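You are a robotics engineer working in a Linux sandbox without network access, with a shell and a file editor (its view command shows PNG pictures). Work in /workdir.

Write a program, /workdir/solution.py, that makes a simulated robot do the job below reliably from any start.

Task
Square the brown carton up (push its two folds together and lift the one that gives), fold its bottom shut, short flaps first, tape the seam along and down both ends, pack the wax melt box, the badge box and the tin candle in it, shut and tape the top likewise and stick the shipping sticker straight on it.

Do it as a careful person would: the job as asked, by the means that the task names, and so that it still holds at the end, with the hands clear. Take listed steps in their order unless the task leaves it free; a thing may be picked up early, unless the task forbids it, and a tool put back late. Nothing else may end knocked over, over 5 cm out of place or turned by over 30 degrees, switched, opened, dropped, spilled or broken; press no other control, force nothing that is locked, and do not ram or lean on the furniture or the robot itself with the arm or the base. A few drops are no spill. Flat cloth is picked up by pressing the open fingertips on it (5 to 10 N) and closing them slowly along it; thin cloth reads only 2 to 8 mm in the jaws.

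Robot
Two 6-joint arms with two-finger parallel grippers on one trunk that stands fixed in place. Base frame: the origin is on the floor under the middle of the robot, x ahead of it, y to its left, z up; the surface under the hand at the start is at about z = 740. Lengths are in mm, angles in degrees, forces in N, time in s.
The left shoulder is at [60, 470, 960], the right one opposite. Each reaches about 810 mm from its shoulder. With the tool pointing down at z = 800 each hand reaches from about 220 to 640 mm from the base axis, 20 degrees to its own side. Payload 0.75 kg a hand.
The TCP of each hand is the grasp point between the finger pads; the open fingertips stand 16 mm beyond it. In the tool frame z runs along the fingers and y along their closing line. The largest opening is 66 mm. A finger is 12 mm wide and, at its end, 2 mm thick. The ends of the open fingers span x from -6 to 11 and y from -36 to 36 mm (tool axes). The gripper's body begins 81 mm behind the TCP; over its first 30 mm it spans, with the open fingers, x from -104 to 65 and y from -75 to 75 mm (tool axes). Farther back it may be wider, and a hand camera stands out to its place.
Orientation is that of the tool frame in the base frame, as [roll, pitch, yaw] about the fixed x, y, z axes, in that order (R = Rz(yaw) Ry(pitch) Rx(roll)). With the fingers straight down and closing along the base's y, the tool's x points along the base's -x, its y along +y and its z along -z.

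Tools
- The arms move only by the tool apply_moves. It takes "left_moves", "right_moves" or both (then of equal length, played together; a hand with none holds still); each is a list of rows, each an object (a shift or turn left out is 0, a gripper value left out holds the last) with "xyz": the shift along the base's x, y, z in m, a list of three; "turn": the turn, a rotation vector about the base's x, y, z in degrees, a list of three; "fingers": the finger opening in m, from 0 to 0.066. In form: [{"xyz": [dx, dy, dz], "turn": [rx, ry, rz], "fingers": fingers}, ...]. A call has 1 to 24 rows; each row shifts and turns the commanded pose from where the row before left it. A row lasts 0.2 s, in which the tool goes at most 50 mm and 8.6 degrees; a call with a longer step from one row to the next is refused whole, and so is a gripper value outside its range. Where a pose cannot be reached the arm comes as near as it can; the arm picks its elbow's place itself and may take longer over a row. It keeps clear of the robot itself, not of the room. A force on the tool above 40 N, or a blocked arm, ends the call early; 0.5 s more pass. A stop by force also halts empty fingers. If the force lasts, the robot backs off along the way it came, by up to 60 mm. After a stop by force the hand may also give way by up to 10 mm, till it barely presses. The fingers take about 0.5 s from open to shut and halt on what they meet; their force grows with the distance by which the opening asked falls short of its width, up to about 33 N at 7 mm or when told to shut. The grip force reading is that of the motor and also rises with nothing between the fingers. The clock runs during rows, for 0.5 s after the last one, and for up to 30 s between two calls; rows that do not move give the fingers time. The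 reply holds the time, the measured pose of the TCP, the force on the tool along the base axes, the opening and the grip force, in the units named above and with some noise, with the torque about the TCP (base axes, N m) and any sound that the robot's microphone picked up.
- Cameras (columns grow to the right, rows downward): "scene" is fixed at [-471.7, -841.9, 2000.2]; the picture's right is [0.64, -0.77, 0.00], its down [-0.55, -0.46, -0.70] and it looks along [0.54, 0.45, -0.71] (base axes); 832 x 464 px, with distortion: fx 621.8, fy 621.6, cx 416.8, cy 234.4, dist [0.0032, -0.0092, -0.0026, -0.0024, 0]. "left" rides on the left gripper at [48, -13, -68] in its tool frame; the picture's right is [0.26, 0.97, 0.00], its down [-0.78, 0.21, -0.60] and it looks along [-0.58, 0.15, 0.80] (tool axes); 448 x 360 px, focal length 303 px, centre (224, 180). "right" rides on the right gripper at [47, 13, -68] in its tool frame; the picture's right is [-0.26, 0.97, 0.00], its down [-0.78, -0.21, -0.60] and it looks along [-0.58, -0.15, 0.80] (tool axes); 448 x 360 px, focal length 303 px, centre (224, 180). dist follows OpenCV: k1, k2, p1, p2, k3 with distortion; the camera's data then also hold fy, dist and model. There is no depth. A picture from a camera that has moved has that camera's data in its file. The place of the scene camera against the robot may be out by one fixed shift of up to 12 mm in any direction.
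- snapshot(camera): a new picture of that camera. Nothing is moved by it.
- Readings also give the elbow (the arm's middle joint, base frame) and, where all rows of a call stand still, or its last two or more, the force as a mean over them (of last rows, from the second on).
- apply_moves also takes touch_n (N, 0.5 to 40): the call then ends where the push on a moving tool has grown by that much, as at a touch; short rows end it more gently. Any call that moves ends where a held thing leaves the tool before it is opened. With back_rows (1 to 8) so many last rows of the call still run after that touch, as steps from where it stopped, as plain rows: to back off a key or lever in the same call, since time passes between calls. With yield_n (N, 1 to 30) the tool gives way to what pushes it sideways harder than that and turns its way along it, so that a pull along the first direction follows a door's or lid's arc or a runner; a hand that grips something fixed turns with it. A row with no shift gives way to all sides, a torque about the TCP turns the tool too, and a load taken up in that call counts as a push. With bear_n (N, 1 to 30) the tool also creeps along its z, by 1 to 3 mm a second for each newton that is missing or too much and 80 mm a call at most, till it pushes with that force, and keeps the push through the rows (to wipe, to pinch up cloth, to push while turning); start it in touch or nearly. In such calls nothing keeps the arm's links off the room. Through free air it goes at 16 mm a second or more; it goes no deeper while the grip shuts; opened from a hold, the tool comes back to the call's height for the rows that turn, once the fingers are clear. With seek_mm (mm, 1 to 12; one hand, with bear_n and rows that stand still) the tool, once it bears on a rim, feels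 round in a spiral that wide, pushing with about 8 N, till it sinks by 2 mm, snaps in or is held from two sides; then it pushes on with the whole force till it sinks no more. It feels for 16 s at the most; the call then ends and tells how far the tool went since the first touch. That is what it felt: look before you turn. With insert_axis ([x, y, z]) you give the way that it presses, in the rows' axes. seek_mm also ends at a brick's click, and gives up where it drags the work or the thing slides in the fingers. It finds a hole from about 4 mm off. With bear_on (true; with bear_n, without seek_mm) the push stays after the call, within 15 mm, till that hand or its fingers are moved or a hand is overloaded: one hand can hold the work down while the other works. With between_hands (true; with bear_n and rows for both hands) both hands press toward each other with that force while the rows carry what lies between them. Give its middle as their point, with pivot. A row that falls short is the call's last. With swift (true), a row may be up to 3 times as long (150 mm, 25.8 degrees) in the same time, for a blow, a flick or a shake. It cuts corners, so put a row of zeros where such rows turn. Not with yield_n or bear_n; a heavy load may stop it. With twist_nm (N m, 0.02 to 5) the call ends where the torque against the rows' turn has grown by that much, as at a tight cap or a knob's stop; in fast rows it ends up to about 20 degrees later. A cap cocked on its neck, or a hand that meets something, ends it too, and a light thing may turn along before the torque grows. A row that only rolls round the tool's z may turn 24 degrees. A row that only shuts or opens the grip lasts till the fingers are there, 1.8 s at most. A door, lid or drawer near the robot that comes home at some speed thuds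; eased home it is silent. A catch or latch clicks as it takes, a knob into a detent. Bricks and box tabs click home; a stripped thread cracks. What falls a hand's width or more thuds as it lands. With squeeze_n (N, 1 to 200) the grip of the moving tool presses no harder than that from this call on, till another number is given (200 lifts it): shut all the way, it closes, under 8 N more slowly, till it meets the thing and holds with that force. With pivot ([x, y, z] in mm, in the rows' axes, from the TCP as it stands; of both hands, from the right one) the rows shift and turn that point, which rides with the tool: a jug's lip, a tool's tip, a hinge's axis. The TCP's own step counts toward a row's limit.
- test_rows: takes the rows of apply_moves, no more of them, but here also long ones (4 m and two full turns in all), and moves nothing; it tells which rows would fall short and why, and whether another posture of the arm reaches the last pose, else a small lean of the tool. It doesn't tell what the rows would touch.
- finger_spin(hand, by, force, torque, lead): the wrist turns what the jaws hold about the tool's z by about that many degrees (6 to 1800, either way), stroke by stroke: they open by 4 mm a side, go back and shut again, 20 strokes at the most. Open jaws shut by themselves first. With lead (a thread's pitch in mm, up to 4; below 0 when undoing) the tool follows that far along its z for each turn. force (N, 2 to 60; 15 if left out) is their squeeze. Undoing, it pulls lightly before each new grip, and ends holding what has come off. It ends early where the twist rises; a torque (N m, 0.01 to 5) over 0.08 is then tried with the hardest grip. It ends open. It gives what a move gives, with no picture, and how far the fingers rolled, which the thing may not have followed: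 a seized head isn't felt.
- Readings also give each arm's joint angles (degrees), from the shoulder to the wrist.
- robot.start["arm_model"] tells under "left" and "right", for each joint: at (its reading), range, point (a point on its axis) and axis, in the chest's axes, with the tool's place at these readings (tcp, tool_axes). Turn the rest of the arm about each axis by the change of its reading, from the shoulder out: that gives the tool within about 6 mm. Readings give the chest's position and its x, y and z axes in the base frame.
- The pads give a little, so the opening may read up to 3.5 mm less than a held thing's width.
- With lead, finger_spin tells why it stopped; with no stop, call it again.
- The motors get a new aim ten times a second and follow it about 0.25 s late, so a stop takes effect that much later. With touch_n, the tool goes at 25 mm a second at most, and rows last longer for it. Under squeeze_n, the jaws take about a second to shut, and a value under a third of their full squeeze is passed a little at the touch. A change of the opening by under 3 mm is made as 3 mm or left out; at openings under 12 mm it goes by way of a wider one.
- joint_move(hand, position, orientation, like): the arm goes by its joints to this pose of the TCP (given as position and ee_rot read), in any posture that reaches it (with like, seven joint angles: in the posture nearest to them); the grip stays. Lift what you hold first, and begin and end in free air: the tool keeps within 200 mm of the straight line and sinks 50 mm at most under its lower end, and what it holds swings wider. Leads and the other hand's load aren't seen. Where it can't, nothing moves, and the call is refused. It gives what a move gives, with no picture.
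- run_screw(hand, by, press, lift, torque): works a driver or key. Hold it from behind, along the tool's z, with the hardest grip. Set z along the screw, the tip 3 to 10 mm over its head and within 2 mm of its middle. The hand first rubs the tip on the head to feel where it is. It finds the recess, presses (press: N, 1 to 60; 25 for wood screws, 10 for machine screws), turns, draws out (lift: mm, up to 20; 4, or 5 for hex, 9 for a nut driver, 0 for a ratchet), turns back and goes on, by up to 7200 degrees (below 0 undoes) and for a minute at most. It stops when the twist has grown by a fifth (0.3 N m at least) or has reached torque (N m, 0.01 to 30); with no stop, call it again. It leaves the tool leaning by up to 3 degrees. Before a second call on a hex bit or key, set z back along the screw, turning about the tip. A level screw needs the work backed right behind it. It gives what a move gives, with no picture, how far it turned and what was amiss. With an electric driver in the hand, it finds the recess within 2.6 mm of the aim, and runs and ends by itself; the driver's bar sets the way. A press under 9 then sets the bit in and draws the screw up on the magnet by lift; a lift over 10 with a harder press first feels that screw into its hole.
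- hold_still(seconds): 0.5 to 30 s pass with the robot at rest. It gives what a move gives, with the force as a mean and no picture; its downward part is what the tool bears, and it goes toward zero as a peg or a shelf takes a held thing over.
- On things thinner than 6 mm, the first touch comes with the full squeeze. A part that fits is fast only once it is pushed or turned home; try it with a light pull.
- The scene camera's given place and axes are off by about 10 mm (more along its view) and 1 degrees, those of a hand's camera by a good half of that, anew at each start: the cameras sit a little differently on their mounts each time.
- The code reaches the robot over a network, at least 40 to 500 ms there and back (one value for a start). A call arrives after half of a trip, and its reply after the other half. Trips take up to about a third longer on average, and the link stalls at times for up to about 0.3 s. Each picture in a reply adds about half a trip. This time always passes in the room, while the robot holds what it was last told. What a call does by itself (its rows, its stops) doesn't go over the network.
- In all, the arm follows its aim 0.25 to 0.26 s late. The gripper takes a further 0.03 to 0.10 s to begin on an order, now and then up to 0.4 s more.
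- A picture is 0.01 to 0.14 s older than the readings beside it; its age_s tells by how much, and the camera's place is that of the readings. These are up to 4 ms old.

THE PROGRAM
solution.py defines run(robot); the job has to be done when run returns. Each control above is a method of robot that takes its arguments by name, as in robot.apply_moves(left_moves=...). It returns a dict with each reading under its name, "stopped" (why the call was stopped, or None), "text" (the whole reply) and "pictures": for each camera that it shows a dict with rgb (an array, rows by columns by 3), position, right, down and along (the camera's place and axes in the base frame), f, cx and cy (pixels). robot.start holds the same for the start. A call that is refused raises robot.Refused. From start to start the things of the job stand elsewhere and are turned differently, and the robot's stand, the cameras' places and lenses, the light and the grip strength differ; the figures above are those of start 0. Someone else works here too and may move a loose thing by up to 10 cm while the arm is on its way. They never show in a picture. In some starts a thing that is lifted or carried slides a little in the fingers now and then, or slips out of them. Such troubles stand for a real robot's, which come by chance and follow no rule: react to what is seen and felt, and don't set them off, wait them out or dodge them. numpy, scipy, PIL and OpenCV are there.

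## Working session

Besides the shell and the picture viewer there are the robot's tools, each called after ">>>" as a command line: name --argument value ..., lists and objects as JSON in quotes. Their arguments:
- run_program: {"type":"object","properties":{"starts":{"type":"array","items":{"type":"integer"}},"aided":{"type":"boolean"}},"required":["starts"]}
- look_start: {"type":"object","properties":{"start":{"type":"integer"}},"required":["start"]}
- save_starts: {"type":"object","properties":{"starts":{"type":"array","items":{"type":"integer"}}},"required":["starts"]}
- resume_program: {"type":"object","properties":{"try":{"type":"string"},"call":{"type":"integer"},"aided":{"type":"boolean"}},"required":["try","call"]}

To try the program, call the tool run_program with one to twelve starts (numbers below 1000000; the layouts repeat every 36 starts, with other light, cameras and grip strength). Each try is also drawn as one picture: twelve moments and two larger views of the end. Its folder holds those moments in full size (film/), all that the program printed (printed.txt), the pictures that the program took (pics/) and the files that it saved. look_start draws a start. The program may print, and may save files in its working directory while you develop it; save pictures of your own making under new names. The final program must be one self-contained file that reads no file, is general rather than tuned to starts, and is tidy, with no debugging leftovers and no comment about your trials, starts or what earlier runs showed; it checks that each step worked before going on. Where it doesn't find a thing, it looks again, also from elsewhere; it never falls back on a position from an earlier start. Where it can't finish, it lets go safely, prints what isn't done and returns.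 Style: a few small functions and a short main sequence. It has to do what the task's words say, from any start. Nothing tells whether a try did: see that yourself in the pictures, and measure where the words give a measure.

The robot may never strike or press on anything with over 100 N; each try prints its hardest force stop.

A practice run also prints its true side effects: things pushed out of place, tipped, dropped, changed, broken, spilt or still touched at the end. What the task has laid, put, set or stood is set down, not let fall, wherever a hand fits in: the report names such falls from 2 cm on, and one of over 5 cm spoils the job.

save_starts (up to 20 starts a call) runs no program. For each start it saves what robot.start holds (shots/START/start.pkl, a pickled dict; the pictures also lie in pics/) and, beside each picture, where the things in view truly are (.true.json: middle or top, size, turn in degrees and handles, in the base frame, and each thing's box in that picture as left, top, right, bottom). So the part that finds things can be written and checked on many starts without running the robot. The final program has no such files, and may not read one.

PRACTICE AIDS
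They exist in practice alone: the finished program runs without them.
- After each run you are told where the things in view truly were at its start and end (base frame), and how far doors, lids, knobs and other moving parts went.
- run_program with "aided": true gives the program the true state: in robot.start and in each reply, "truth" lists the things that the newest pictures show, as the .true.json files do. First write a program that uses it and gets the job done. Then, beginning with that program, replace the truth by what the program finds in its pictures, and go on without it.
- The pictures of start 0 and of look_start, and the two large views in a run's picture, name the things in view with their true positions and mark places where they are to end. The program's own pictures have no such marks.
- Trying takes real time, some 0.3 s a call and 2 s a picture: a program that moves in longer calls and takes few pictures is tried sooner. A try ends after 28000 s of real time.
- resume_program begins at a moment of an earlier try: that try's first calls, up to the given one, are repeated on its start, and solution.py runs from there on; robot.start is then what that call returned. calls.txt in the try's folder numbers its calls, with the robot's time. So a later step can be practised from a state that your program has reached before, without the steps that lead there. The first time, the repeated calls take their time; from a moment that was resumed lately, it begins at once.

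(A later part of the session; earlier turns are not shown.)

```bash
cd /workdir; cat src/p3_vision.py src/p4_things.py
```

```text
# ---------------------------------------------------------------- cameras

def camera_pose(picture):
    return Pose(vec(*picture["position"]), frame(vec(*picture["along"]), vec(*picture["right"])))


def nudge(pose, error):
    return pose.carry(Pose(error[:3], rotation(error[3:])))


class View:
    """A picture with the calibrated place of its camera."""

    def __init__(self, rig, arm, picture):
        self.rig, self.arm, self.q = rig, arm, arm.q if arm else None
        self.rgb, self.given = picture["rgb"], camera_pose(picture)
        self.focal = vec(picture["f"], picture.get("fy", picture["f"]))
        self.middle = vec(picture["cx"], picture["cy"]) - .5
        self.distortion = vec(*picture.get("dist", [0] * 5))
        self.layers = None
        self.place()

    def place(self):
        arm = self.arm
        self.camera = arm.true(self.q).carry(arm.mount) if arm else nudge(self.given, self.rig.scene_error)

    def project(self, points):
        local = (points - self.camera.p) @ self.camera.R
        x, y = np.moveaxis(local[..., :2] / np.maximum(local[..., 2:], 1), -1, 0)
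        k1, k2, p1, p2, k3 = self.distortion
        r = np.minimum(x * x + y * y, 1.5)
        bent = [x * k + 2 * p1 * x * y + p2 * (r + 2 * x * x), y * k + 2 * p2 * x * y + p1 * (r + 2 * y * y)]
        return self.middle + self.focal * np.stack(bent, -1)

    def local_rays(self, pixels):
        flat = cv2.undistortPoints(((pixels - self.middle) / self.focal).reshape(-1, 1, 2), np.eye(3), self.distortion)
        rays = np.c_[flat[:, 0], np.ones(len(flat))]
        return rays / norm(rays, axis=1)[:, None]


def features(view):
    grey = cv2.cvtColor(view.rgb, cv2.COLOR_RGB2GRAY)
    bright = cv2.blur(grey, (15, 15)) > .45 * np.percentile(grey, 85)
    finder = cv2.SIFT_create(1200, contrastThreshold=.02, enable_precise_upscale=True)
    keys, codes = finder.detectAndCompute(grey, np.uint8(bright))
    return np.array([key.pt for key in keys]).reshape(-1, 2), codes


def track_features(views):
    """Spots seen in three or more views: for each sighting its view, its spot and its ray."""
    found = [features(view) for view in views]
    first = np.cumsum([0] + [len(pixels) for pixels, _ in found])
    links = []
    for (i, (a, codes_a)), (j, (b, codes_b)) in itertools.combinations(enumerate(found), 2):
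        if min(len(a), len(b)) < 12:
            continue
        pairs = np.array([(m.queryIdx, m.trainIdx) for m, n in cv2.BFMatcher().knnMatch(codes_a, codes_b, 2)
                          if m.distance < .75 * n.distance and norm(a[m.queryIdx] - b[m.trainIdx]) > 3])
        if len(pairs) >= 12:
            agree = cv2.findHomography(a[pairs[:, 0]], b[pairs[:, 1]], cv2.RANSAC, 2)[1].ravel() > 0
            if agree.sum() >= 12:
                links += list(pairs[agree] + first[[i, j]])
    if not links:
        raise Trouble("no printed surface in view to calibrate the cameras on")
    graph = coo_matrix((np.ones(len(links)), np.array(links).T), shape=(first[-1], first[-1]))
    spot = connected_components(graph, directed=False)[1]
    seen_in = np.repeat(np.arange(len(views)), np.diff(first))
    rays = np.vstack([view.local_rays(pixels) for view, (pixels, _) in zip(views, found) if len(pixels)])
    keep = np.bincount(spot)[spot] >= 3
    return seen_in[keep], np.unique(spot[keep], return_inverse=True)[1], rays[keep]


def triangulate(origins, rays, spot, weights):
    across = (np.eye(3) - rays[:, :, None] * rays[:, None]) * weights[:, None, None]
    left, right = np.zeros((spot.max() + 1, 3, 3)), np.zeros((spot.max() + 1, 3, 1))
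    np.add.at(left, spot, across)
    np.add.at(right, spot, across @ origins[:, :, None])
    return np.linalg.solve(left + 1e-9 * np.eye(3), right)[..., 0]


ARM_DOUBT = vec(1, .4, .4, 3, 2, 2, 8, 8, 8, 4, 4, 4, .5, .5, .5)  # joints, shoulder, camera mount
SCENE_DOUBT = vec(12, 12, 20, 1, 1, 1)


def calibrate(rig, views):
    """Finds the joint offsets and camera mounts that make all views agree; gives the spots seen."""
    seen_in, spot, local = track_features(views)
    doubt = np.r_[ARM_DOUBT, ARM_DOUBT, SCENE_DOUBT]
    weights = np.ones(len(spot))

    def misses(errors):
        for arm, error in zip(rig.arms, errors[:30].reshape(2, 15)):
            arm.offsets, arm.shift, arm.mount = error[:6], error[6:9], nudge(arm.given_mount, error[9:])
        rig.scene_error = errors[30:]
        for view in views:
            view.place()
        origins = np.array([view.camera.p for view in views])[seen_in]
        axes = np.array([view.camera.R for view in views])[seen_in]
        spots = triangulate(origins, np.einsum("nij,nj->ni", axes, local), spot, weights)
        sight = np.einsum("nji,nj->ni", axes, spots[spot] - origins)
        return 300 * (sight / norm(sight, axis=1)[:, None] - local)[:, :2], spots

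    def cost(errors):
        pixels = misses(errors)[0] * np.sqrt(weights)[:, None]
        at_work = [arm.true(q).p - arm.forward(q).p for arm in rig.arms for q in [vec(45, 25, 90, 0, 65, 45)]]
        return np.r_[pixels.ravel(), errors / doubt, np.ravel(at_work) / 2]

    errors = np.zeros(len(doubt))
    for tolerance in (6, 3, 1.5, 1, .7, .7, None):
        errors = least_squares(cost, errors, x_scale=doubt, max_nfev=4).x
        pixels, spots = misses(errors)
        if tolerance:
            weights = 1 / (1 + (norm(pixels, axis=1) / tolerance) ** 2) ** 2
    return spots[np.bincount(spot, weights) > 2]


# ---------------------------------------------------------------- finding things

COLOURS = {  # log(red / green) and log(green / blue), against those of the table
    "table": (0, 0), "white": (-.05, -.12), "wall": (-.2, -.08), "card": (.17, .23), "tape": (.38, .6),
    "red": (.95, .06), "yellow": (.18, .85), "pink": (.55, -.3), "teal": (-.55, -.14)}
TABLE_GRID = np.stack(np.meshgrid(np.arange(170., 700, 4), np.arange(-850., 460, 4), [TABLE], indexing="ij"), -1)[:, :, 0]


def tones(view):
    """For each pixel its two colour ratios and its brightness."""
    r, g, b = np.moveaxis(np.log(cv2.GaussianBlur(view.rgb.astype("f4"), (0, 0), .6) + 4), -1, 0)
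    return np.dstack([r - g, g - b, np.maximum(np.maximum(r, g), b)])


def sample(image, pixels, outside=0):
    return map_coordinates(image, [pixels[..., 1], pixels[..., 0]], order=1, cval=outside)


def table_tone(views):
    seen = np.vstack([np.stack([sample(layer, view.project(TABLE_GRID[::4, ::4])).ravel()
                                for layer in np.moveaxis(tones(view), -1, 0)], -1) for view in views])
    seen = seen[(seen[:, 2] > 0) & (abs(seen[:, 0] - .04) < .12) & (abs(seen[:, 1] - .11) < .12)]
    return np.median(seen[seen[:, 2] > np.percentile(seen[:, 2], 90) - .25], axis=0)


def paint(view):
    """How far each pixel belongs to each colour; 'dark' is the robot, or the feeder."""
    if view.layers is None:
        tone = tones(view) - view.rig.table_tones[view.arm]
        far = np.stack([norm(tone[..., :2] - colour, axis=-1) for colour in COLOURS.values()])
        share = np.exp((far.min(0) - far) / .06).astype("f4")
        view.layers = dict(zip(COLOURS, share / share.sum(0)))
        grey = view.layers["table"] + view.layers["white"] + view.layers["wall"]
        dark = np.clip((-.5 - .7 * (1 - grey) - tone[..., 2]) / .35, 0, 1).astype("f4")
        view.layers = {name: layer * (1 - dark) for name, layer in view.layers.items()}
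        view.layers.update(dark=dark, light=tone[..., 2])
    return view.layers


def masks(view, colours):
    """Where the colours show, with the print on them filled in, and where the robot hides the view."""
    layers = paint(view)
    shown = sum(layers[name] for name in colours)
    hidden = np.float32(cv2.blur(layers["dark"], (3, 3)) > .45)
    if colours == ("dark",):
        return shown, 0 * hidden
    if colours == ("white",):
        shown = np.clip((shown + layers["wall"] - .25) / .35, 0, 1)
        return np.maximum(shown, binary_fill_holes(shown > .5)), view.arm.finger_mask if view.arm else hidden
    print_on_it = binary_fill_holes(shown > .5) & (layers["white"] + layers["table"] > .3) * (colours[0] != "card")
    return np.maximum(shown, print_on_it), hidden


def outline(view, parts):
    """Marks along the parts' outer contour (as blends of two corners, with normals), and the area inside it."""
    height, width = view.rgb.shape[:2]
    inside, marks, first = np.zeros((height, width), np.uint8), [], 0
    for part in parts:
        corners = view.project(part)
        hull = cv2.convexHull(corners.astype("f4"), returnPoints=False)[:, 0]
        cv2.fillConvexPoly(inside, np.int32(np.clip(corners[hull], -3000, 3000) * 16), 1, shift=4)
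        for a, b in zip(hull, np.roll(hull, -1)):
            edge = corners[b] - corners[a]
            count = int(min(norm(edge) / 5 + .7, 60))
            marks += [(first + a, first + b, (k + .5) / count, *unit([edge[1], -edge[0]])) for k in range(count)]
        first += len(part)
    marks = np.reshape(marks, (-1, 5))
    beyond = mark_pixels(view, parts, marks) + 2.5 * marks[:, 3:]
    return marks[sample(inside, beyond, 1) == 0], inside


def mark_pixels(view, parts, marks):
    corners, blend = np.vstack(parts), marks[:, 2:3]
    return view.project(corners[marks[:, 0].astype(int)] * (1 - blend) + corners[marks[:, 1].astype(int)] * blend)


def find_edges(view, parts, shown, hidden, reach):
    """Searches across the contour for the colour's edge: the marks that found it, where, and how many could."""
    marks, inside = outline(view, parts)
    start, normals = mark_pixels(view, parts, marks), marks[:, 3:]
    reach = max(2, round(reach * view.focal[0] / norm(parts[0].mean(0) - view.camera.p)))
    steps = np.arange(-reach - 2, reach + 2.1, .5)
    line = start[:, None] + steps[:, None] * normals[:, None]
    value, blocked = sample(shown, line), sample(hidden, line, 1) > .3
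    blocked = blocked[:, :-8] | blocked[:, 4:-4] | blocked[:, 8:]
    drop = (value[:, :-8] - value[:, 8:] + value[:, 2:-6] - value[:, 6:-2]) * ~blocked
    best = np.argmax(drop * (1 - .3 * abs(steps[4:-4]) / reach), axis=1)
    near = drop ** 2 * (drop > 0) * (abs(np.arange(drop.shape[1]) - best[:, None]) <= 3)
    edge = start + normals * (near @ steps[4:-4] / (near.sum(1) + 1e-9))[:, None]
    found = drop[np.arange(len(drop)), best] > .8
    area = (inside > 0) & (hidden < .3)
    return marks[found], edge[found], ((~blocked[:, 2 * reach]).sum(), found.sum(), area.sum(), shown[area].sum())


def fit(shape, guess, doubt, views, colours, reaches=(20, 12, 7, 4, 2.5)):
    """The numbers that lay shape(numbers) on the colours' outline in all views, and how well it lies (0 to 1)."""
    layers = [masks(view, colours) for view in views]
    guess, doubt, errors = vec(*guess), vec(*doubt), np.zeros(len(guess))

    def misses(errors):
        parts = shape(guess + errors * doubt)
        off = [((mark_pixels(view, parts, marks) - edges) * marks[:, 3:]).sum(1)
               for view, (marks, edges, _) in zip(views, found)]
        return np.concatenate(off + [errors])

    for reach in reaches:
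        parts = shape(guess + errors * doubt)
        found = [find_edges(view, parts, *pair, reach) for view, pair in zip(views, layers)]
        errors = least_squares(misses, errors, loss="cauchy", f_scale=max(.7, reach / 5), max_nfev=8).x
    could, did, area, filled = np.sum([counts for _, _, counts in found], axis=0)
    return guess + errors * doubt, did / (could + 10) * filled / (area + 1)


def best_fit(shape, guesses, doubt, views, colours):
    rough = [fit(shape, guess, doubt, views, colours, (30, 20, 12, 5)) for guess in guesses]
    return fit(shape, max(rough, key=lambda result: result[1])[0], doubt, views, colours, (7, 4, 2.5))


def spot(views, colours, height, size):
    """The place over the table where most views show the colours; a sticker must also have dark around it."""
    def score(colours):
        votes, counts = 0, .5
        for view in views:
            shown, hidden = masks(view, colours)
            pixels = view.project(TABLE_GRID + height * UP)
            open_view = sample(hidden, pixels, 1) < .3
            votes, counts = votes + open_view * sample(shown, pixels), counts + open_view
        return cv2.GaussianBlur(np.float32(votes / counts) ** 2, (0, 0), size / 12, borderType=cv2.BORDER_CONSTANT)

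    total = score(colours) * (score(("dark",)) if colours == ("white",) else 1)
    return TABLE_GRID[np.unravel_index(np.argmax(total), total.shape)]


class Thing:
    """A rigid thing on the table, with the parts that show its colours and those that take up room."""

    def __init__(self, name, colours, size, period=180, parts=None, solids=None):
        self.name, self.colours, self.size, self.period = name, colours, vec(*size), period
        self.solids = solids or [block(ZERO, size)]
        self.parts = parts or self.solids
        self.pose = None

    def lying(self, x, y, angle):
        return on_table(x, y, angle, self.size[2] / 2)

    def locate(self, views, anywhere=True):
        """Fits the thing where it was last seen, or else anywhere; tells whether it was found."""
        def search():
            bulk = self.parts[0].mean(0)
            centre = spot(views, self.colours, self.size[2] / 2 + self.parts[0][:, 2].max() - 5, self.size[1])
            return [(*(centre - rotation(a * UP) @ bulk)[:2], a) for a in range(-self.period // 2, self.period // 2, 30)[:self.period // 30]]

        def stay():
            return [(*self.pose.p[:2], bearing(self.pose.R[:, 0]))]

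        for guesses in [stay] * (self.pose is not None) + [search] * anywhere:
            numbers, quality = best_fit(lambda n: placed(self.lying(*n), self.parts), guesses(), (30, 30, 30),
                                        views, self.colours)
            if quality > .45:
                self.pose = self.lying(*numbers)
                return True
        return False


BOARD = 3.5
HALF_LENGTH, HALF_WIDTH = 106.75, 76.75  # from the carton's middle to its flaps' hinges
LONG_HINGE, SHORT_HINGE, FLAP = 51, 47, 75


class Carton(NamedTuple):
    """The carton's state. Its flap angles are those of the upper end, counted inwards from upright."""
    x: float
    y: float
    angle: float
    skew: float = 90
    right: float = 0
    far: float = 0
    left: float = 0
    near: float = 0
    stance: str = "lying"  # then "inverted", then "upright"

    @property
    def u(self):
        """Along the seam, towards the 'far' short flap."""
        return heading(self.angle)

    @property
    def w(self):
        """Across the seam, towards the 'left' long flap."""
        return heading(self.angle + 90)

    @property
    def pose(self):
        lying = self.stance == "lying"
        height = {"lying": 75 * sind(self.skew) + BOARD, "inverted": LONG_HINGE + FLAP,
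                  "upright": LONG_HINGE + BOARD / 2}[self.stance]
        return Pose(vec(self.x, self.y, TABLE + height), rotation(self.angle * UP) @ rotation(90 * lying * X))

    def at(self, along, across, height):
        """A point given from the middle of the shut top, or of the table under the lying carton."""
        level = TABLE if self.stance == "lying" else self.pose.p[2] + LONG_HINGE + BOARD / 2
        return vec(self.x, self.y, level + height) + along * self.u + across * self.w

    def parts(self):
        slant = 75 * heading(self.skew)
        corners = [-105 * X - slant, 105 * X - slant, 105 * X + slant, -105 * X + slant]
        parts = []
        for k, upper in enumerate((self.right, self.far, self.left, self.near)):
            a, side = corners[k], corners[(k + 1) % 4] - corners[k]
            along, hinge = unit(side), (LONG_HINGE, SHORT_HINGE)[k % 2]
            out = np.cross(along, UP)
            parts.append(slab(a - hinge * UP, side, 2 * hinge * UP, BOARD * out))
            for end, fold in ((UP, upper), (-UP, 90 * (self.stance == "upright"))):
                face = out * cosd(fold) + end * sind(fold)
                root = a + 3 * along + hinge * end + BOARD / 2 * (out - face)
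                parts.append(slab(root, side - 6 * along, FLAP * (end * cosd(fold) - out * sind(fold)), BOARD * face))
        return placed(self.pose, parts)

    def put(self, place):
        return self._replace(x=place[0], y=place[1], angle=place[2])

    def is_at(self, place, distance=10, turn=5):
        return np.hypot(self.x - place[0], self.y - place[1]) < distance and abs(wrap(self.angle - place[2])) < turn


def fit_carton(views, guesses):
    """The state that lies best on the pictures, starting from each guess, and how well it lies."""
    def refine(carton, reaches):
        flat = carton.skew < 8
        doubt = (25, 25, 15, 2 if flat else 15) + (.01 if carton.stance == "lying" else 20,) * 4
        numbers, quality = fit(lambda n: Carton(*n, carton.stance).parts(), carton[:8], doubt, views,
                               ("card", "tape"), reaches)
        return Carton(*numbers, carton.stance), quality

    best = max((refine(guess, (30, 20, 12, 5)) for guess in guesses), key=lambda result: result[1])
    return refine(best[0], (7, 4, 2.5))


def find_flat_carton(views):
    """Its outline gives its place; the slots between the upper layer's flaps tell which fold is which."""
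    x, y, _ = spot(views, ("card",), 5, 250)
    carton, quality = fit_carton(views, [Carton(x, y, angle, 2) for angle in range(-180, 0, 30)])

    def slot_light(candidate):
        across = np.r_[-115:-55:6, 60:120:6]
        lines = np.array([[candidate.at(along, b, 9) for b in across] for along in range(-36, -23)])
        return sum((lambda light: light.min() - np.median(light))(sample(paint(view)["light"], view.project(lines)).mean(1))
                   for view in views)

    return min(carton, carton._replace(angle=wrap(carton.angle + 180)), key=slot_light), quality
```

```bash
cd /workdir; cat src/p5_job.py src/p6_goods.py src/p8_tape.py src/p9_main.py
```

```text
# ---------------------------------------------------------------- looking

def look(rig, arm, eye, target, rolls=range(0, 360, 20)):
    """Aims the arm's camera from eye at target, with the nearest of the rolls; gives its picture, if it can."""
    level = frame(target - eye, np.cross(target - eye, UP))
    cameras = [Pose(eye, level @ rotation(roll * UP) @ rotation(-6 * X)) for roll in rolls]
    poses = [camera.carry(arm.mount.inverse()) for camera in cameras]
    options = [q for pose in poses for q in arm.postures(pose) if arm.ease([pose], q) > 8]
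    if not options:
        return []
    rig.jump(arm, min(options, key=lambda q: abs(q - arm.q).max()))
    return [rig.view(arm)]


def look_over_table(rig, x=340):
    views = []
    for arm, y in zip(rig.arms[:1] * 2 + rig.arms[1:] * 2, (30, 280, -220, -520)):
        views += look(rig, arm, vec(x, y, 1130), vec(420, y, TABLE))
    return views + [rig.view()]


def survey(rig):
    """Calibrates the arms and cameras on the leaflet's print; gives pictures of the whole table."""
    views = []
    for arm in rig.arms:
        views += look(rig, arm, vec(300, 420 * arm.side - 100, 1150), vec(700, -150, 850), [0])
    views.append(rig.view())
    leaflet = np.median(calibrate(rig, views), axis=0)
    for arm in rig.arms:
        for back, aside, height, roll in ((380, 60, 1100, 0), (400, 130, 1200, 90), (330, 200, 1060, 180),
                                          (380, 100, 1030, 270), (300, 260, 1130, 45), (420, 220, 1090, -70)):
            eye = vec(max(leaflet[0] - back, 280), np.clip(leaflet[1], -200, 0) + aside * arm.side, height)
            views += look(rig, arm, eye, leaflet, [roll - 20, roll, roll + 20])
        views += look(rig, arm, arm.home + 100 * UP, vec(400, -100, TABLE))
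    table = look_over_table(rig)
    calibrate(rig, views + table)
    for arm in (None, *rig.arms):
        own = [view for view in views + table if view.arm is arm]
        rig.table_tones[arm] = table_tone(own)
        if arm:
            arm.finger_mask = np.float32(cv2.blur(np.min([paint(view)["dark"] for view in own], axis=0), (7, 7)) > .15)
    return table + [view for view in views if view.arm and view.camera.R[2, 2] < -.6]


class Job:
    """The robot and what it knows of the things on the table."""

    def __init__(self, robot):
        self.rig = Rig(robot)
        self.goods = (Thing("wax melt box", ("yellow",), (100, 52, 32)),
                      Thing("badge box", ("pink",), (75, 50, 28)),
                      Thing("tin candle", ("teal",), (54, 54, 36), 45, [drum(ZERO, 27, 36)]))
        self.gun = Thing("tape gun", ("red", "pink", "tape"), (306, 125, 58), 360,
                         [drum(vec(33, 9, 2), 52.7, 49), block(vec(-91, -17, 2), (128, 19, 27))])
        sticker = block(vec(-26, 0, 37.5), (114, 76, .2))
        self.feeder = Thing("sticker", ("white",), (118, 120, 75), 180, [sticker], [sticker, block(ZERO, (118, 120, 75))])
        self.packed, self.carton, self.guesses, self.views, self.gun_place = [], None, [], [], None

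    def obstacles(self, but):
        """What a hand must keep clear of when it takes one of the goods."""
        things = [thing for thing in (self.feeder, *self.goods) if thing is not but and thing not in self.packed]
        solids = [solid for thing in things for solid in placed(thing.pose, thing.solids)]
        return cKDTree(cloud(solids + self.carton.parts() + [ROBOT_FRONT]))

    def clear_place(self, places, sweep):
        """The first of the places where what sweep(place) takes up keeps clear of the label feeder."""
        feeder = cKDTree(cloud(placed(self.feeder.pose, self.feeder.solids)))
        return choose(places, lambda place: gap(feeder, sweep(place)), 14)

    def find(self, thing):
        """Looks for a thing where it was last seen, then all over the table."""
        rig, place = self.rig, thing.pose and thing.pose.p
        if thing.pose:
            arm = rig.left if place[1] > -100 else rig.right
            eye = place + (arm.home - place) * min(1, 130 / norm((arm.home - place)[:2]))
            if thing.locate(look(rig, arm, vec(min(eye[0], 430), eye[1], 1110), place) + [rig.view()]):
                return
        if not any(thing.locate(look_over_table(rig, x)) for x in (340, 270, 400)):
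            raise Trouble(f"the {thing.name} is nowhere to be seen")

    def expect(self, **changes):
        """Tells what the carton will be like if the coming moves work."""
        self.guesses = [self.carton._replace(**changes), self.carton]

    def see_carton(self):
        """The carton as it is now; it is looked at again if the hands have been at it."""
        rig = self.rig
        for eye_x in (340, 260, 420) if self.guesses else ():
            target = self.guesses[0].pose.p
            self.views = [view for arm in rig.arms for view in look(rig, arm, vec(eye_x, arm.home[1] + 40 * arm.side, 1130), target)]
            self.views.append(rig.view())
            carton, quality = fit_carton(self.views, self.guesses)
            if quality < .6:
                x, y, _ = spot(self.views, ("card",), carton.pose.p[2] - TABLE, 150)
                shifted = [guess.put((x, y, guess.angle + turn)) for guess in self.guesses for turn in (0, -40, 40, 90)]
                carton, quality = fit_carton(self.views, shifted)
            if quality >= .6:
                self.carton, self.guesses = carton, []
                break
        if self.guesses:
            raise Trouble("the carton is not in a state that is recognised")
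        return self.carton

    def approach(self, paths, **changes):
        """Takes the hands to the start of their paths and makes sure that the carton has stayed meanwhile."""
        self.expect()
        self.rig.enter(paths)
        carton, quality = fit_carton([self.rig.view(arm) for arm in (None, *paths)], [self.carton])
        if quality < .4 or not carton.is_at(self.carton[:3], 14, 7):
            raise Trouble("the carton has been moved")
        self.expect(**changes)

    def repeat(self, step, *args, tries=4):
        """Runs a step, which looks first and tells if all is as it should be already, until it does tell so."""
        trouble = "it did not work"
        for _ in range(tries + 1):
            try:
                if step(self, *args):
                    return
            except Trouble as error:
                trouble = error
                self.rig.withdraw()
        raise Trouble(trouble)


def find_everything(job):
    views = survey(job.rig)
    for thing in (*job.goods, job.gun, job.feeder):
        if not thing.locate(views):
            job.find(thing)
    job.gun_place = job.gun.pose
    for x in (270, 400, None):
        job.carton, quality = find_flat_carton(views)
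        if quality > .6:
            return
        views = x and look_over_table(job.rig, x)
    raise Trouble("the carton is nowhere to be seen")


# ---------------------------------------------------------------- the goods

PACKING = {  # its place along the seam and above the floor, the hand's lean, and the grip's offset to the leaning side
    "wax melt box": (46, 0, 22, 20), "badge box": (-48, 0, 8, -28), "tin candle": (3, 32, 15, 0)}
PARKING = [(x, y) for y in range(185, 400, 35) for x in range(265, 520 if y > 310 else 450, 35)]
HANDING_OVER = [(x, y) for y in (0, 50, -50) for x in (310, 370, 260)]


def carrying_path(good, start, turn, lean, offset, way):
    """From above the good to above the end of the way, whose x axes point to the side that the hand leans to."""
    grasp = Pose((offset - 10 * sind(lean)) * X + (12 - good.size[2] / 2) * UP, frame(leaning(X, lean), X))
    pick = start.carry(Pose(ZERO, rotation(turn * UP))).carry(grasp)
    way = [pose.carry(grasp) for pose in way]
    over = pick.moved(max(100, way[0].p[2] - pick.p[2] - 20) * UP)
    return [pick.moved(100 * UP).opened(OPEN), pick, over, *way]


def packing_paths(good, start, carton):
    along, height, lean, offset = PACKING[good.name]
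    end = on_table(*carton.at(along, 0, 0)[:2], carton.angle + 180, 2 * BOARD + height + good.size[2] / 2)
    inside = end.moved(-12 * (along > 20) * carton.u)
    over = inside.moved((185 - height) * UP)
    way = [over.moved(170 * Y), over, inside.moved(30 * UP), end.moved(12 * UP), end.moved(-1.5 * UP)]
    return [carrying_path(good, start, turn, lean, offset, way) for turn in range(0, 360, good.period)]


def leeway(arm, path, obstacles):
    """The lesser of the hand's room at the pick and the arm's ease along the path."""
    room = gap(obstacles, placed(path[1], HAND_PARTS))
    return min(room, arm.best_posture(path)[0]) if room > 4 else room - 50


def carry(job, arm, good, path):
    rig, before = job.rig, good.pose
    rig.enter({arm: path})
    if not good.locate([rig.view(arm), rig.view()], anywhere=False):
        raise Trouble(f"the {good.name} has been moved")
    shift, turn = good.pose.p - before.p, norm(rotvec(good.pose.R @ before.R.T))
    if norm(shift) > 12 or turn > 7 and good.period > 90:
        raise Trouble(f"the {good.name} has been moved")
    rig.go(arm, path[1].moved(shift + 40 * UP), free=True)
    rig.go(arm, path[1].moved(shift), step=15)
    rig.take_hold(arm, good.size[1], squeeze=12)
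    rig.go(arm, *path[2:-2], step=25, free=True)
    rig.check_hold(arm, good.size[1])
    rig.go(arm, *path[-2:], step=6)
    rig.grip(arm, good.size[1] + 10)
    rig.go(arm, *path[-2:2:-1], step=25)
    rig.leave(arm)


def park(job, good):
    """Puts it out of the carton's way, where the left hand can take it later; the right hand may pass it on."""
    job.find(good)
    left, right = job.rig.arms
    obstacles = job.obstacles(but=good)
    carton = Carton(*PACKING_PLACES[0], stance="upright")

    def readiness(pose):
        return max(leeway(left, path, obstacles) for path in packing_paths(good, pose, carton))

    if good.pose.p[1] > 160 and readiness(good.pose) >= 7:
        return True
    options = []
    for arm, places in ((left, PARKING), (right, HANDING_OVER)):
        ends = [good.lying(x, y, side) for x, y in sorted(places, key=lambda xy: norm(good.pose.p[:2] - xy))
                for side in (180, 135 * arm.side, 90 * arm.side)]
        roomy = (end for end in ends if gap(obstacles, placed(end, good.solids)) > 25)
        ends = list(itertools.islice((end for end in roomy if arm is right or readiness(end) >= 10), 4))
        options += [(arm, end, carrying_path(good, good.pose, turn, lean, 0,
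                                             [end.moved(height * UP) for height in (100, 12, -1.5)]))
                    for lean in (0, 15, 30, 45) for end in ends for turn in range(0, 360, good.period)]
    arm, end, path = choose(options, lambda option: min(leeway(option[0], option[2], obstacles),
                                                        gap(obstacles, placed(option[2][-1], HAND_PARTS))), 8)
    carry(job, arm, good, path)
    good.pose = end


def pack(job, good):
    left = job.rig.left
    carton = job.see_carton()
    job.find(good)
    obstacles = job.obstacles(but=good)
    carry(job, left, good, choose(packing_paths(good, good.pose, carton), lambda path: leeway(left, path, obstacles), 12))
    job.packed.append(good)
    job.expect()
    return True


# ---------------------------------------------------------------- the tape gun

GUN_PARKING = on_table(420, -650, 5, 29)
GUN_GRASP = Pose(vec(-43.5, -17, -19), frame(-UP, -X))


def grasp_gun(job, way):
    """Takes the lying gun by its handle, in a posture that can follow the way."""
    rig, arm, gun, before = job.rig, job.rig.right, job.gun, job.gun.pose
    rig.enter({arm: [before.carry(GUN_GRASP).moved(130 * UP).opened(OPEN), *way]})
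    if not gun.locate([rig.view(arm), rig.view()], anywhere=False) or before.steps_to(gun.pose, 12, 6) > 1:
        raise Trouble("the tape gun has been moved")
    grasp = gun.pose.carry(GUN_GRASP).opened(50)
    rig.go(arm, grasp.moved(50 * UP), free=True)
    rig.go(arm, grasp, step=15)
    rig.take_hold(arm, 20)


def slide_gun(job, place):
    rig, arm = job.rig, job.rig.right
    job.find(job.gun)
    if job.gun.pose.steps_to(place, 25, 12) == 1:
        return True
    way = [job.gun.pose.carry(GUN_GRASP).moved(3 * UP), place.carry(GUN_GRASP).moved(3 * UP), place.carry(GUN_GRASP)]
    grasp_gun(job, way)
    rig.go(arm, *way, step=15, turn=4)
    rig.grip(arm, 50)
    rig.go(arm, way[-1].moved(110 * UP))
    rig.leave(arm)
    job.gun.pose = place


# ---------------------------------------------------------------- the job

def clear_the_bench(job):
    job.repeat(slide_gun, GUN_PARKING)
    for good in sorted(job.goods, key=lambda good: norm(good.pose.p - job.rig.left.shoulder)):
        job.repeat(park, good)


def erect(job):
    job.repeat(slide_flat)
    job.repeat(square_up)


def stand(job):
    job.repeat(stand_on_end)


def short_flaps(job):
    job.repeat(fold_short_flaps)


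def long_flaps(job):
    job.repeat(drag, SEALING_PLACES)
    job.repeat(fold_long_flaps)


STEPS = [find_everything, clear_the_bench, erect, stand, short_flaps, long_flaps]
```

```bash
cd /workdir; cat src/p7_carton.py tools/dev.py tools/bd tools/mock.py
```

```text
# ---------------------------------------------------------------- erecting the carton

SQUARING_PLACES = [(375 - 5 * k, -280 - 11 * k, -90) for k in range(8)]
STANDING_PLACES = [(345 - 10 * k, -120 - 5 * k, -62) for k in range(4)]
PACKING_PLACES = [(315 - x, -60 - y, -62) for y in (0, 10, 20, 30) for x in (0, 12)]
SEALING_PLACES = [(370, -110, 0), (365, -120, -7), (360, -130, -14), (350, -145, -20), (350, -160, -22)]


def slide_flat(job):
    """Draws the flat carton, under two pressing fingertips, to where both hands reach its folds."""
    rig, arm, carton = job.rig, job.rig.right, job.see_carton()

    def sheared(place):
        return Carton(place[0], place[1] + 128, place[2], 135).parts()

    place = job.clear_place(SQUARING_PLACES, sheared)
    if carton.skew > 10 or carton.is_at(place, 12, 5):
        return True
    aside = [carton.put((max(carton.x, 410), place[1], carton.angle))] * (abs(wrap(carton.angle - place[2])) > 40)

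    def path_at(along, across):
        way = [Pose(c.at(along, across, 6), frame(-UP, -c.w), OPEN) for c in [carton, *aside, carton.put(place)]]
        return [way[0].moved(80 * UP), *way, way[-1].moved(80 * UP)]

    path = arm.easiest([path_at(30, -20), path_at(80, -40), path_at(125, -40)])
    job.approach({arm: path}, x=place[0], y=place[1], angle=place[2])
    rig.go(arm, path[1].moved(10 * UP), free=True)
    rig.touch_table([arm])
    level = (arm.pose.p[2] - path[1].p[2]) * UP
    rig.go(arm, *[pose.moved(level).pushing(-9 * UP) for pose in path[1:-1]], step=20, turn=5)
    rig.go(arm, path[-2].moved(level), path[-1])
    rig.leave(arm)


def seat_on_folds(job, carton):
    """Sets the shut fingertips against both folds, each at the height of its crease, and pushes them together."""
    rig, (left, right), u = job.rig, job.rig.arms, carton.u
    corner = carton.at(-105 - 75 * cosd(carton.skew), 0, 0)
    folds = {left: corner - u, right: corner + 361 * u}
    rise = {left: 1.9 * UP, right: 6.5 * UP + 150 * (slope(u, carton.skew) - slope(u, 2)) * (carton.skew > 8)}

    def path_at(arm, lean):
        beside = Pose(folds[arm] - 13 * arm.side * u, frame(leaning(-arm.side * u, lean), -carton.w), 0)
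        return [beside.moved(80 * UP).opened(OPEN), beside.moved(10 * UP)]

    paths = {arm: arm.easiest([path_at(arm, lean) for lean in (28, 32, 36)]) for arm in rig.arms}
    job.approach(paths, skew=88, x=(corner + 108 * u)[0], y=(corner + 108 * u)[1])
    job.guesses += [job.guesses[0]._replace(skew=60), job.guesses[0]._replace(skew=25)]
    rig.move({arm: [path[0].opened(0)] * 2 + path[1:] for arm, path in paths.items()}, free=True)
    heights = rig.touch_table(rig.arms)
    seats = {arm: Pose(folds[arm] + (heights[arm] - TABLE) * UP + rise[arm], arm.goal.R) for arm in rig.arms}
    trim = {arm: ZERO for arm in rig.arms}
    for _ in range(4):
        rig.move({arm: [seat.moved(-16 * arm.side * u + 8 * UP), seat.moved(-8 * arm.side * u + trim[arm]),
                        seat.moved(trim[arm]).pushing(3 * arm.side * u)] for arm, seat in seats.items()}, step=5)
        errors = {arm: seat.p[2] - arm.pose.p[2] for arm, seat in seats.items()}
        if max(map(abs, errors.values())) < .8:
            break
        trim = {arm: trim[arm] + .7 * errors[arm] * UP for arm in rig.arms}
    seats = {arm: seat._replace(p=arm.pose.p) for arm, seat in seats.items()}
    rig.move({arm: [seat.pushing(np.interp(carton.skew, (8, 35), (19, 8)) * arm.side * u)] for arm, seat in seats.items()})
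    return seats[left], seats[right]


def slope(direction, angle):
    return direction * cosd(angle) + UP * sind(angle)


def square_up(job):
    """Lifts the fold that gives while pushing both together, and on past square, since the creases spring back."""
    rig, (left, right), carton = job.rig, job.rig.arms, job.see_carton()
    if carton.skew > 82:
        return True
    stop, seat = seat_on_folds(job, carton)
    u, first = carton.u, carton.skew if carton.skew > 8 else 2
    pivot, length = seat.moved(-150 * slope(u, first)), 150
    angles = [a for a in (6, 10, 16, 24, *range(32, 133, 10)) if a > first]
    for angle in angles:
        push = (np.interp(angle, (2, 35, 95, 130), (0, 2.5, 2.5, 5)) * slope(u, angle + 90)
                - np.interp(angle, (8, 35, 60, 95, 130), (20, 12, 9, 8, 6)) * slope(u, angle))
        paths = {right: [pivot.moved(length * slope(u, angle)).pushing(push)]}
        if angle < 80:
            paths[left] = [stop.pushing(-(push @ u) * u)]
        elif left.goal.p[2] < TABLE + 50:
            rig.go(left, stop, stop.moved(-30 * u + 5 * UP), stop.moved(-90 * u + 150 * UP))
        rig.move(paths, step=6)
        length -= .6 * right.lag @ slope(u, angle)
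        if abs(length - 150) > 16:
            raise Trouble("the fold did not give")
    rig.wait(15)
    rig.go(right, *[pivot.moved((length + 3) * slope(u, angle)) for angle in (125, 112, 100, 88, 76)], step=8)
    rig.go(right, right.goal.moved(40 * u + 40 * UP))
    rig.leave(left, right)


def stand_on_end(job):
    """Pinches the bottom flap of the lying carton's roof and swings the carton up, to stand on its top flaps."""
    rig, arm, carton = job.rig, job.rig.left, job.see_carton()
    if carton.stance == "inverted":
        return True
    place = job.clear_place(STANDING_PLACES, lambda place: Carton(*place, stance="inverted").parts())
    depth = 75 * sind(carton.skew) + BOARD / 2
    fingers = frame(vec(sind(50), 0, -cosd(50)), -X)

    def swing(part, lift):
        x, y, angle = carton[:3] + part * (vec(*place) - carton[:3])
        tilt = 90 * part
        body = on_table(x, y, angle, 126 * sind(tilt) + (depth + BOARD / 2) * cosd(tilt) + lift)
        pinch = vec(75 * cosd(carton.skew) - 28, depth + 6 * min(1, 5 * part), 102)
        return body.carry(Pose(ZERO, rotation((90 - tilt) * X))).carry(Pose(pinch, rotation(-max(7, 25 - tilt) * X) @ fingers))

    way = [swing(part, 20 * min(1, 3 * part)) for part in np.linspace(0, 1, 10)] + [swing(1, -1)]
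    before = way[0].moved(-55 * way[0].R[:, 2]).opened(60)
    job.approach({arm: [before.moved(70 * UP), before, *way]}, x=place[0], y=place[1], angle=place[2], stance="inverted")
    rig.go(arm, before, free=True)
    rig.go(arm, way[0].opened(40), step=15)
    rig.take_hold(arm, BOARD)
    rig.go(arm, *way[1:-1], step=20, turn=6)
    rig.go(arm, way[-1], step=5)
    rig.grip(arm, 28)
    rig.go(arm, way[-1].moved(60 * UP), step=20)
    rig.leave(arm)


# ---------------------------------------------------------------- the flaps

def on_flap(carton, out, angle, radius, distance):
    """A point that far from the hinge and off the outer face of the upper flap on one side, bent in by the angle."""
    long = abs(out @ carton.w) > .5
    hinge = carton.pose.p + (HALF_WIDTH * out + LONG_HINGE * UP if long else HALF_LENGTH * out + SHORT_HINGE * UP)
    return hinge + radius * slope(out, angle + 90) + distance * slope(out, angle)


def drag(job, places):
    """Takes the carton by its right long flap and draws it to the first of the places that is clear."""
    rig, arm, carton = job.rig, job.rig.right, job.see_carton()
    place = job.clear_place(places, lambda place: carton.put(place).parts())
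    if carton.is_at(place, 12, 6):
        return True
    stops = [carton.put(carton[:3] + part * (vec(*place) - carton[:3])) for part in np.linspace(0, 1, 5)]
    for k in (1, 2, 3):
        shifts = [(*stops[k].at(0, -aside, 0)[:2], stops[k].angle) for aside in (0, 10, 20, 30)]
        stops[k] = carton.put(job.clear_place(shifts, lambda place: carton.put(place).parts()))

    def path_with(side):
        way = [Pose(on_flap(c, -c.w, c.right, 52, 0), frame(-slope(-c.w, c.right + 90), side * c.u)) for c in stops]
        return [way[0].moved(-60 * way[0].R[:, 2]).opened(50), *way, way[-1].moved(-50 * way[-1].R[:, 2])]

    path = arm.easiest([path_with(-1), path_with(1)])
    job.approach({arm: path}, x=place[0], y=place[1], angle=place[2])
    rig.go(arm, path[1], step=20, free=True)
    rig.take_hold(arm, BOARD)
    rig.go(arm, *[pose.moved(3 * UP) for pose in path[1:-1]], path[-2], step=15, turn=5)
    rig.grip(arm, 40)
    rig.go(arm, path[-1], step=20)
    rig.leave(arm)


def bend(job, carton, sides, axes, first, last, radius, most, **changes):
    """Bends two opposite flaps at once, each with shut fingertips, and holds them till the creases have set."""
    rig, way = job.rig, np.sign(last - first)

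    def tip(arm, angle, distance=5):
        return Pose(on_flap(carton, sides[arm], angle, radius(angle), way * distance), axes(arm, angle), 0)

    angles = np.linspace(first, last, int(abs(last - first) / 11) + 2)
    paths = {arm: [tip(arm, first, 22).moved(70 * UP).opened(OPEN), *[tip(arm, angle) for angle in angles]] for arm in sides}
    job.approach(paths, **changes)
    rig.move({arm: [paths[arm][0].opened(0)] * 3 + [tip(arm, first, 22)] for arm in sides}, step=25, free=True)
    extra = {arm: 0 for arm in sides}
    for angle in [*angles, last]:
        inward = {arm: -way * slope(out, angle) for arm, out in sides.items()}
        push = min(7, abs(angle - first) / 2)
        rig.move({arm: [tip(arm, angle).pushing((push + extra[arm]) * inward[arm])] for arm in sides}, step=8)
        lags = {arm: arm.lag @ inward[arm] for arm in sides}
        extra = {arm: np.clip(extra[arm] + .3 * lags[arm], -4, most - 7) for arm in sides}
        if max(lags.values()) > 25:
            raise Trouble("a flap is jammed")
    rig.wait(15)
    back = np.linspace(last, first + .3 * (last - first), 6)
    rig.move({arm: [tip(arm, angle, 8) for angle in back] + [tip(arm, back[-1], 8).moved(80 * UP)] for arm in sides}, step=10)
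    rig.leave(*sides)


def fold_short_flaps(job):
    """They go well past level, so that they spring back to about level."""
    carton = job.see_carton()
    sides = {job.rig.left: -carton.u, job.rig.right: carton.u}
    bend(job, carton, sides, lambda arm, angle: frame(leaning(sides[arm], np.interp(angle, (110, 150), (35, 22))), -sides[arm]),
         min(carton.near, carton.far, 50), 145, lambda angle: np.interp(angle, (40, 80), (55, 36)), 16, near=85, far=85)
    return True


def fold_long_flaps(job):
    carton = job.see_carton()
    if min(carton.left, carton.right) > 38:
        return True
    sides = {arm: arm.side * carton.w for arm in job.rig.arms}
    axes = {arm: arm.easiest([[Pose(on_flap(carton, out, 88, 58, 5), frame(leaning(out, lean), -out))] for lean in (35, 40, 45)])[0].R
            for arm, out in sides.items()}
    bend(job, carton, sides, lambda arm, angle: axes[arm], min(carton.left, carton.right), 88, lambda angle: 58, 14,
         left=52, right=52)

# ================================================================ DEV
import pickle, base64, time, traceback, sys
np.set_printoptions(precision=1, suppress=True, linewidth=220)
_LOG=None; SHOTS=[]; TRUTH={}; CALLS=[0]; STATES={}
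def log(*a):
    global _LOG
    if _LOG is None: _LOG=open('log.txt','w')
    print(*a,file=_LOG,flush=True)
class Spy:
    def __init__(s,r): s.r=r; s.start=r.start; s.Refused=r.Refused; s.last=r.start; s.note(r.start)
    def note(s,r):
        s.truth={t['name'].replace('brown carton ',''):t for t in r.get('truth') or []}; TRUTH.update(s.truth)
    def __getattr__(s,n):
        if n.startswith('__'): raise AttributeError(n)
        def f(**k):
            try: r=getattr(s.r,n)(**k)
            except s.Refused as e: log('      ! REFUSED',n,str(e)[:120]); raise
            CALLS[0]+=1; s.note(r)
            if n!='snapshot': s.last=r
            s.extra=[l for l in r['text'].split('\n') if not l.startswith(('left_','right_','chest','time','stops so')) and 'joints allow' not in l]
            if n!='snapshot' and s.extra: log('      !',' | '.join(s.extra)[:200])
            return r
        return f
def _caller(n=1):
    f=sys._getframe(2); names=[]
    while f and len(names)<n:
        if f.f_code.co_name not in('go','grip','move','_move','<lambda>','<listcomp>','<genexpr>','run','look','_view'): names.append(f.f_code.co_name)
        f=f.f_back
    return '<'.join(names)
I=lambda v:' '.join(str(int(round(x))) for x in v)
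F1=lambda v:' '.join('%.1f'%x for x in v)
_m=Rig.move
def _move(s,paths,*a,**k):
    try: _m(s,paths,*a,**k)
    finally:
        for arm in paths: log(f'[{CALLS[0]}]',_caller(),arm.name[0],F1(arm.pose.p),'e',F1(-arm.lag),'F',I(arm.force),'P',I(arm.goal.push),('Mz %.2f'%(arm.pose.R[:,2]@arm.torque) if arm.weight else ''),'op',arm.opening,'q',I(arm.q))
Rig.move=_move
_j=Rig.jump
def _jump(s,arm,q,*a,**k):
    _j(s,arm,q,*a,**k); log(f'[{CALLS[0]}] jump',arm.name[0],I(arm.pose.p),'q',I(arm.q))
Rig.jump=_jump
def _view(s,arm=None):
    name=arm.name if arm else 'scene'; pic=s.robot.snapshot(camera=name)['pictures'][name]; v=View(s,arm,pic); v.truth=dict(s.robot.truth); v.n=CALLS[0]
    cv2.imwrite(f'v{v.n:03d}_{name}.png',pic['rgb'][...,::-1])
    SHOTS.append(dict(n=v.n,cam=name,pic={k:x for k,x in pic.items() if k!='rgb'},q=v.q,truth=v.truth,by=_caller(2),opening=arm.opening if arm else None,poses=[(a.pose.p,a.pose.R) for a in s.arms]))
    pickle.dump(dict(shots=SHOTS,cal=[(a.offsets,a.shift,tuple(a.mount[:2]),tuple(a.given_mount[:2])) for a in s.arms],scene=s.scene_error,
        tones={(a.name if a else 'scene'):t for a,t in s.table_tones.items()},fingers=[None if a.finger_mask is None else np.packbits(a.finger_mask>0) for a in s.arms]),open('shots.pkl','wb'))
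    return v
Rig.view=_view
def true_carton(T):
    ths=[T[n]['now'] if n!='back wall' else 180-T[n]['now'] for n in ('left wall','right wall','back wall') if n in T]
    if not ths: return None
    th=ths[0]; e=vec(cosd(th),0,sind(th)); H=[vec(-105,0,0),vec(105,0,0),vec(105,0,0)+150*e,vec(-105,0,0)+150*e]; M=[];W=[]; fl={}
    for k,n in enumerate(['front','right','back','left']):
        d=unit(H[(k+1)%4]-H[k]); c=(H[k]+H[(k+1)%4])/2+1.75*np.cross([0,1,0],d); key='brown carton' if k==0 else n+' wall'
        if key in T: M.append(c); W.append(T[key]['centre'])
        for end,sg in (('top',1),('bottom',-1)):
            t=T.get(f'{n} {end} flap')
            if t: M.append(c+sg*vec(0,(51,47)[k%2],0)); W.append(t['pivot']); fl[n[0]+end[0]]=round(t['now'])
    if len(M)<3: return None
    M=np.array(M);W=np.array(W); R=Rotation.align_vectors(W-W.mean(0),M-M.mean(0))[0].as_matrix(); c=W.mean(0)-R@M.mean(0)+R@(75*e)
    return f"{F1(c)} az {bearing(R[:,0]):.1f} uz {R[2,0]:.2f} vz {R[2,1]:.2f} th {th:.0f} "+' '.join(f'{k}={v}' for k,v in fl.items())
def union(views):
    T={}
    for v in views: T.update(v.truth)
    return T
_fc=fit_carton
def fit_carton(views,guesses,*a,**k):
    t=time.time(); c,q=_fc(views,guesses,*a,**k)
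    log(f'  ## [{CALLS[0]}] {_caller()} {c.stance} {F1(c[:4])} flaps {I(c[4:8])} q {q:.2f} ({time.time()-t:.0f}s) | true',true_carton(union(views))); return c,q
_loc=Thing.locate
def _locate(s,views,*a,**k):
    ok=_loc(s,views,*a,**k); t=union(views).get({'tape gun':'red tape gun','sticker':'label feeder'}.get(s.name,s.name))
    log(f'  ## [{CALLS[0]}] {_caller()} {s.name}',(F1(s.pose.p[:2]),round(bearing(s.pose.R[:,0]),1)) if ok else 'NOT FOUND','| true',t and (t['centre'],t['yaw'],t['tilt'])); return ok
Thing.locate=_locate
_ti=Trouble.__init__
def _tinit(s,*a): _ti(s,*a); log('  ## TROUBLE',*a)
Trouble.__init__=_tinit
def enc(o,job):
    if isinstance(o,(Pose,Carton)): return ('@',type(o).__name__,[enc(x,job) for x in o])
    if isinstance(o,Thing): return ('@','thing',o.name)
    if isinstance(o,Arm): return ('@','arm',o.name)
    if isinstance(o,View): return None
    if isinstance(o,list): return [enc(x,job) for x in o]
    if isinstance(o,dict): return ('@','dict',[(enc(k,job),enc(v,job)) for k,v in o.items()])
    if isinstance(o,np.ndarray) and o.size>10000: return ('@','mask',np.packbits(o>0))
    return o
def dec(o,job):
    if isinstance(o,list): return [dec(x,job) for x in o]
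    if isinstance(o,tuple) and o and isinstance(o[0],str) and o[0]=='@':
        k,v=o[1:]
        if k=='thing': return [t for t in things(job) if t.name==v][0]
        if k=='arm': return getattr(job.rig,v)
        if k=='dict': return {dec(a,job):dec(b,job) for a,b in v}
        if k=='mask': return np.float32(np.unpackbits(v).reshape(360,448))
        return globals()[k](*[dec(x,job) for x in v])
    return o
things=lambda job:(*job.goods,job.gun,job.feeder)
def objs(job): return [job,job.rig,*job.rig.arms,*things(job)]
SKIP={'rig','robot','goods','gun','feeder','left','right','arms','views','home','parts','solids','colours','size','period'}
def save(job,name):
    import zlib
    STATES[name]=(CALLS[0],base64.b64encode(zlib.compress(pickle.dumps([{k:enc(v,job) for k,v in o.__dict__.items() if k not in SKIP} for o in objs(job)]))).decode())
    pickle.dump(STATES,open('states.pkl','wb'))
def restore(job):
    import zlib
    CALLS[0]=STATE[0]
    for o,d in zip(objs(job),pickle.loads(zlib.decompress(base64.b64decode(STATE[1])))): o.__dict__.update({k:dec(v,job) for k,v in d.items()})
def begin(robot):
    spy=Spy(robot)
    if STATE: spy.start=dict(spy.start,pictures={h:dict(position=[0,0,0],along=[0,0,1],right=[1,0,0]) for h in('left','right')})
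    job=Job(spy)
    if STATE: restore(job)
    return job
def run(robot):
    job=begin(robot); names=[f.__name__ for f in STEPS]; t0=time.time()
    for step in STEPS[names.index(FIRST) if FIRST else 0:names.index(LAST)+1 if LAST else None]:
        save(job,step.__name__); log(f'==== {step.__name__} call {CALLS[0]} real {time.time()-t0:.0f} sim {job.rig.robot.last["time"]}')
        try: step(job)
        except Exception: log('==== FAILED',traceback.format_exc()[-700:]); print('FAILED',step.__name__); return
    save(job,'end'); log(f'==== end call {CALLS[0]} real {time.time()-t0:.0f} sim {job.rig.robot.last["time"]}')
#!/usr/bin/env python3
# bd [last=STEP] [from=RUN:STEP[:ASSTEP]] [x=file]
import sys,glob,pickle
o=dict(a.split('=') for a in sys.argv[1:]); st=first=None
if 'from' in o:
    r,first,*as_=o['from'].split(':'); d=sorted(glob.glob(f'/workdir/runs/{r}*'))[0]; st=pickle.load(open(d+'/states.pkl','rb'))[first]; first=(as_ or [first])[0]; print('resume',d.split('/')[-1],'call',st[0])
s=''.join(open(f).read() for f in sorted(glob.glob('/workdir/src/p*.py')))
s+=f"\nSTATE={st!r}\nFIRST={first!r}\nLAST={o.get('last')!r}\n"+open('/workdir/tools/dev.py').read()
if 'x' in o: s+=open(f"/workdir/tools/{o['x']}.py").read()
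compile(s,'solution.py','exec'); open('/workdir/solution.py','w').write(s)
import sys,glob,time,traceback,collections,os,json
sys.path.insert(0,'/workdir/tools')
from layouts import truth
exec(''.join(open(f).read() for f in sorted(glob.glob('/workdir/src/p*.py'))))
np.set_printoptions(precision=0,suppress=True,linewidth=200)
W={}
def caller():
    f=sys._getframe(2); names=[]
    while f:
        if f.f_code.co_name=='repeat': return names[-1]
        names.append(f.f_code.co_name); f=f.f_back
    return names[0]
def note(k,v,extra=''):
    if v<W.get(k,(1e9,))[0]: W[k]=(round(float(v)),extra)
class Rig(Rig):
    def __init__(s,r):
        s.left=Arm('left',1,vec(340,220,1030)); s.right=Arm('right',-1,vec(360,-400,1030)); s.arms=(s.left,s.right); s.heard=''
        for a in s.arms:
            a.mount=Pose(vec(48,-13*a.side,-84),frame(vec(-.58,.15*a.side,.8),vec(.26*a.side,.97,0))); s.jump(a,vec(45,15,85,0,80,45)); a.opening=66; a.force=a.torque=ZERO
    def jump(s,a,q): a.q=q; a.pose=a.goal=a.forward(q)
    def move(s,paths,step=40,turn=7,**k):
        c=caller()
        for a,path in paths.items():
            for p in path:
                n=a.goal.steps_to(p,30,12)
                for i in range(1,n+1):
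                    x=a.goal.towards(p,i/n); a.q=a.nearest(a.postures(x),a.q); e=a.ease([x],a.q); note((c,a.name[0],'ease'),e,(x.p,a.q))
                    H=cloud(placed(x,HAND_PARTS))
                    if x.p[2]<950:
                        note((c,a.name[0],'feeder'),s.feeder.query(H,distance_upper_bound=40)[0].min())
                        note((c,a.name[0],'platform'),np.maximum(H[:,0]-170,H[:,2]-833).min(),x.p)
                a.pose=a.goal=p.opened(None)
                if p.fingers is not None: a.opening=p.fingers
        s.heard+='rip snap'
    def take_hold(s,a,w,**k): a.opening=w
    def touch_table(s,arms): return {a:742 for a in arms}
    def wait(s,t): pass
    def view(s,a=None): return None
    def withdraw(s): raise
Thing.locate=lambda s,*a,**k:True
fit_carton=lambda v,g:(g[0],1)
if os.path.exists('/workdir/tools/mock_extra.py'): exec(open('/workdir/tools/mock_extra.py').read())
_cp=Job.clear_place
def cp(s,places,sweep):
    p=_cp(s,places,sweep); g=gap(s.rig.feeder,sweep(p)); note((caller(),'carton','feeder'),g,np.array(p))
    if places.index(p): W[(caller(),'place',str(np.round(p)))]=(0,'')
    return p
Job.clear_place=cp
_carry=carry
def carry(job,arm,good,path):
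    W[('carry',good.name[:3],arm.name[0],str(path[1].p[:2]),str(path[-1].p[:2]),round(np.degrees(np.arccos(min(1,-path[1].R[2,2])))))]=(-1 if '-c' in sys.argv else 99,''); _carry(job,arm,good,path)
EXTRA=json.load(open('/workdir/tools/truths.json')) if os.path.exists('/workdir/tools/truths.json') else {}
def setup(s):
    T=truth(s); T.update(EXTRA.get(str(s),{})); job=Job(None)
    for t,n in zip((*job.goods,job.gun),('wax melt box','badge box','tin candle','red tape gun')):
        d=T.get(n) or dict(centre=(450,-620) if 'gun' in n else (240,420),yaw=0); t.pose=t.lying(*d['centre'][:2],d['yaw'])
    k=T['shipping sticker']; job.feeder.pose=job.feeder.lying(*(vec(*k['centre'])+26*heading(k['yaw']+90))[:2],k['yaw']+90); job.gun_place=job.gun.pose
    c=T.get('brown carton') or dict(centre=(420,-250,0),yaw=-90); job.carton=Carton(*(vec(*c['centre'])+75*heading(c['yaw']))[:2],c['yaw'],2)
    job.rig.feeder=cKDTree(cloud(placed(job.feeder.pose,job.feeder.solids)))
    return job
if __name__=='__main__':
  S=[int(a) for a in sys.argv[1:] if a.isdigit()] or range(36)
  for s in S:
    W.clear(); job=setup(s); t=time.time()
    try:
        for step in STEPS[1:]: step(job)
    except Exception as e: print(s,'FAIL',step.__name__,traceback.format_exc()[-500:] if not isinstance(e,Trouble) else e)
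    lim={'ease':4,'feeder':10,'platform':10}
    print(s,'%.0fs'%(time.time()-t),*[f"\n    {' '.join(map(str,k))} {v[0]} {v[1]}".replace('array','') for k,v in W.items() if v[0]<lim.get(k[2],1) or '-v' in sys.argv and v[0]<40])
```

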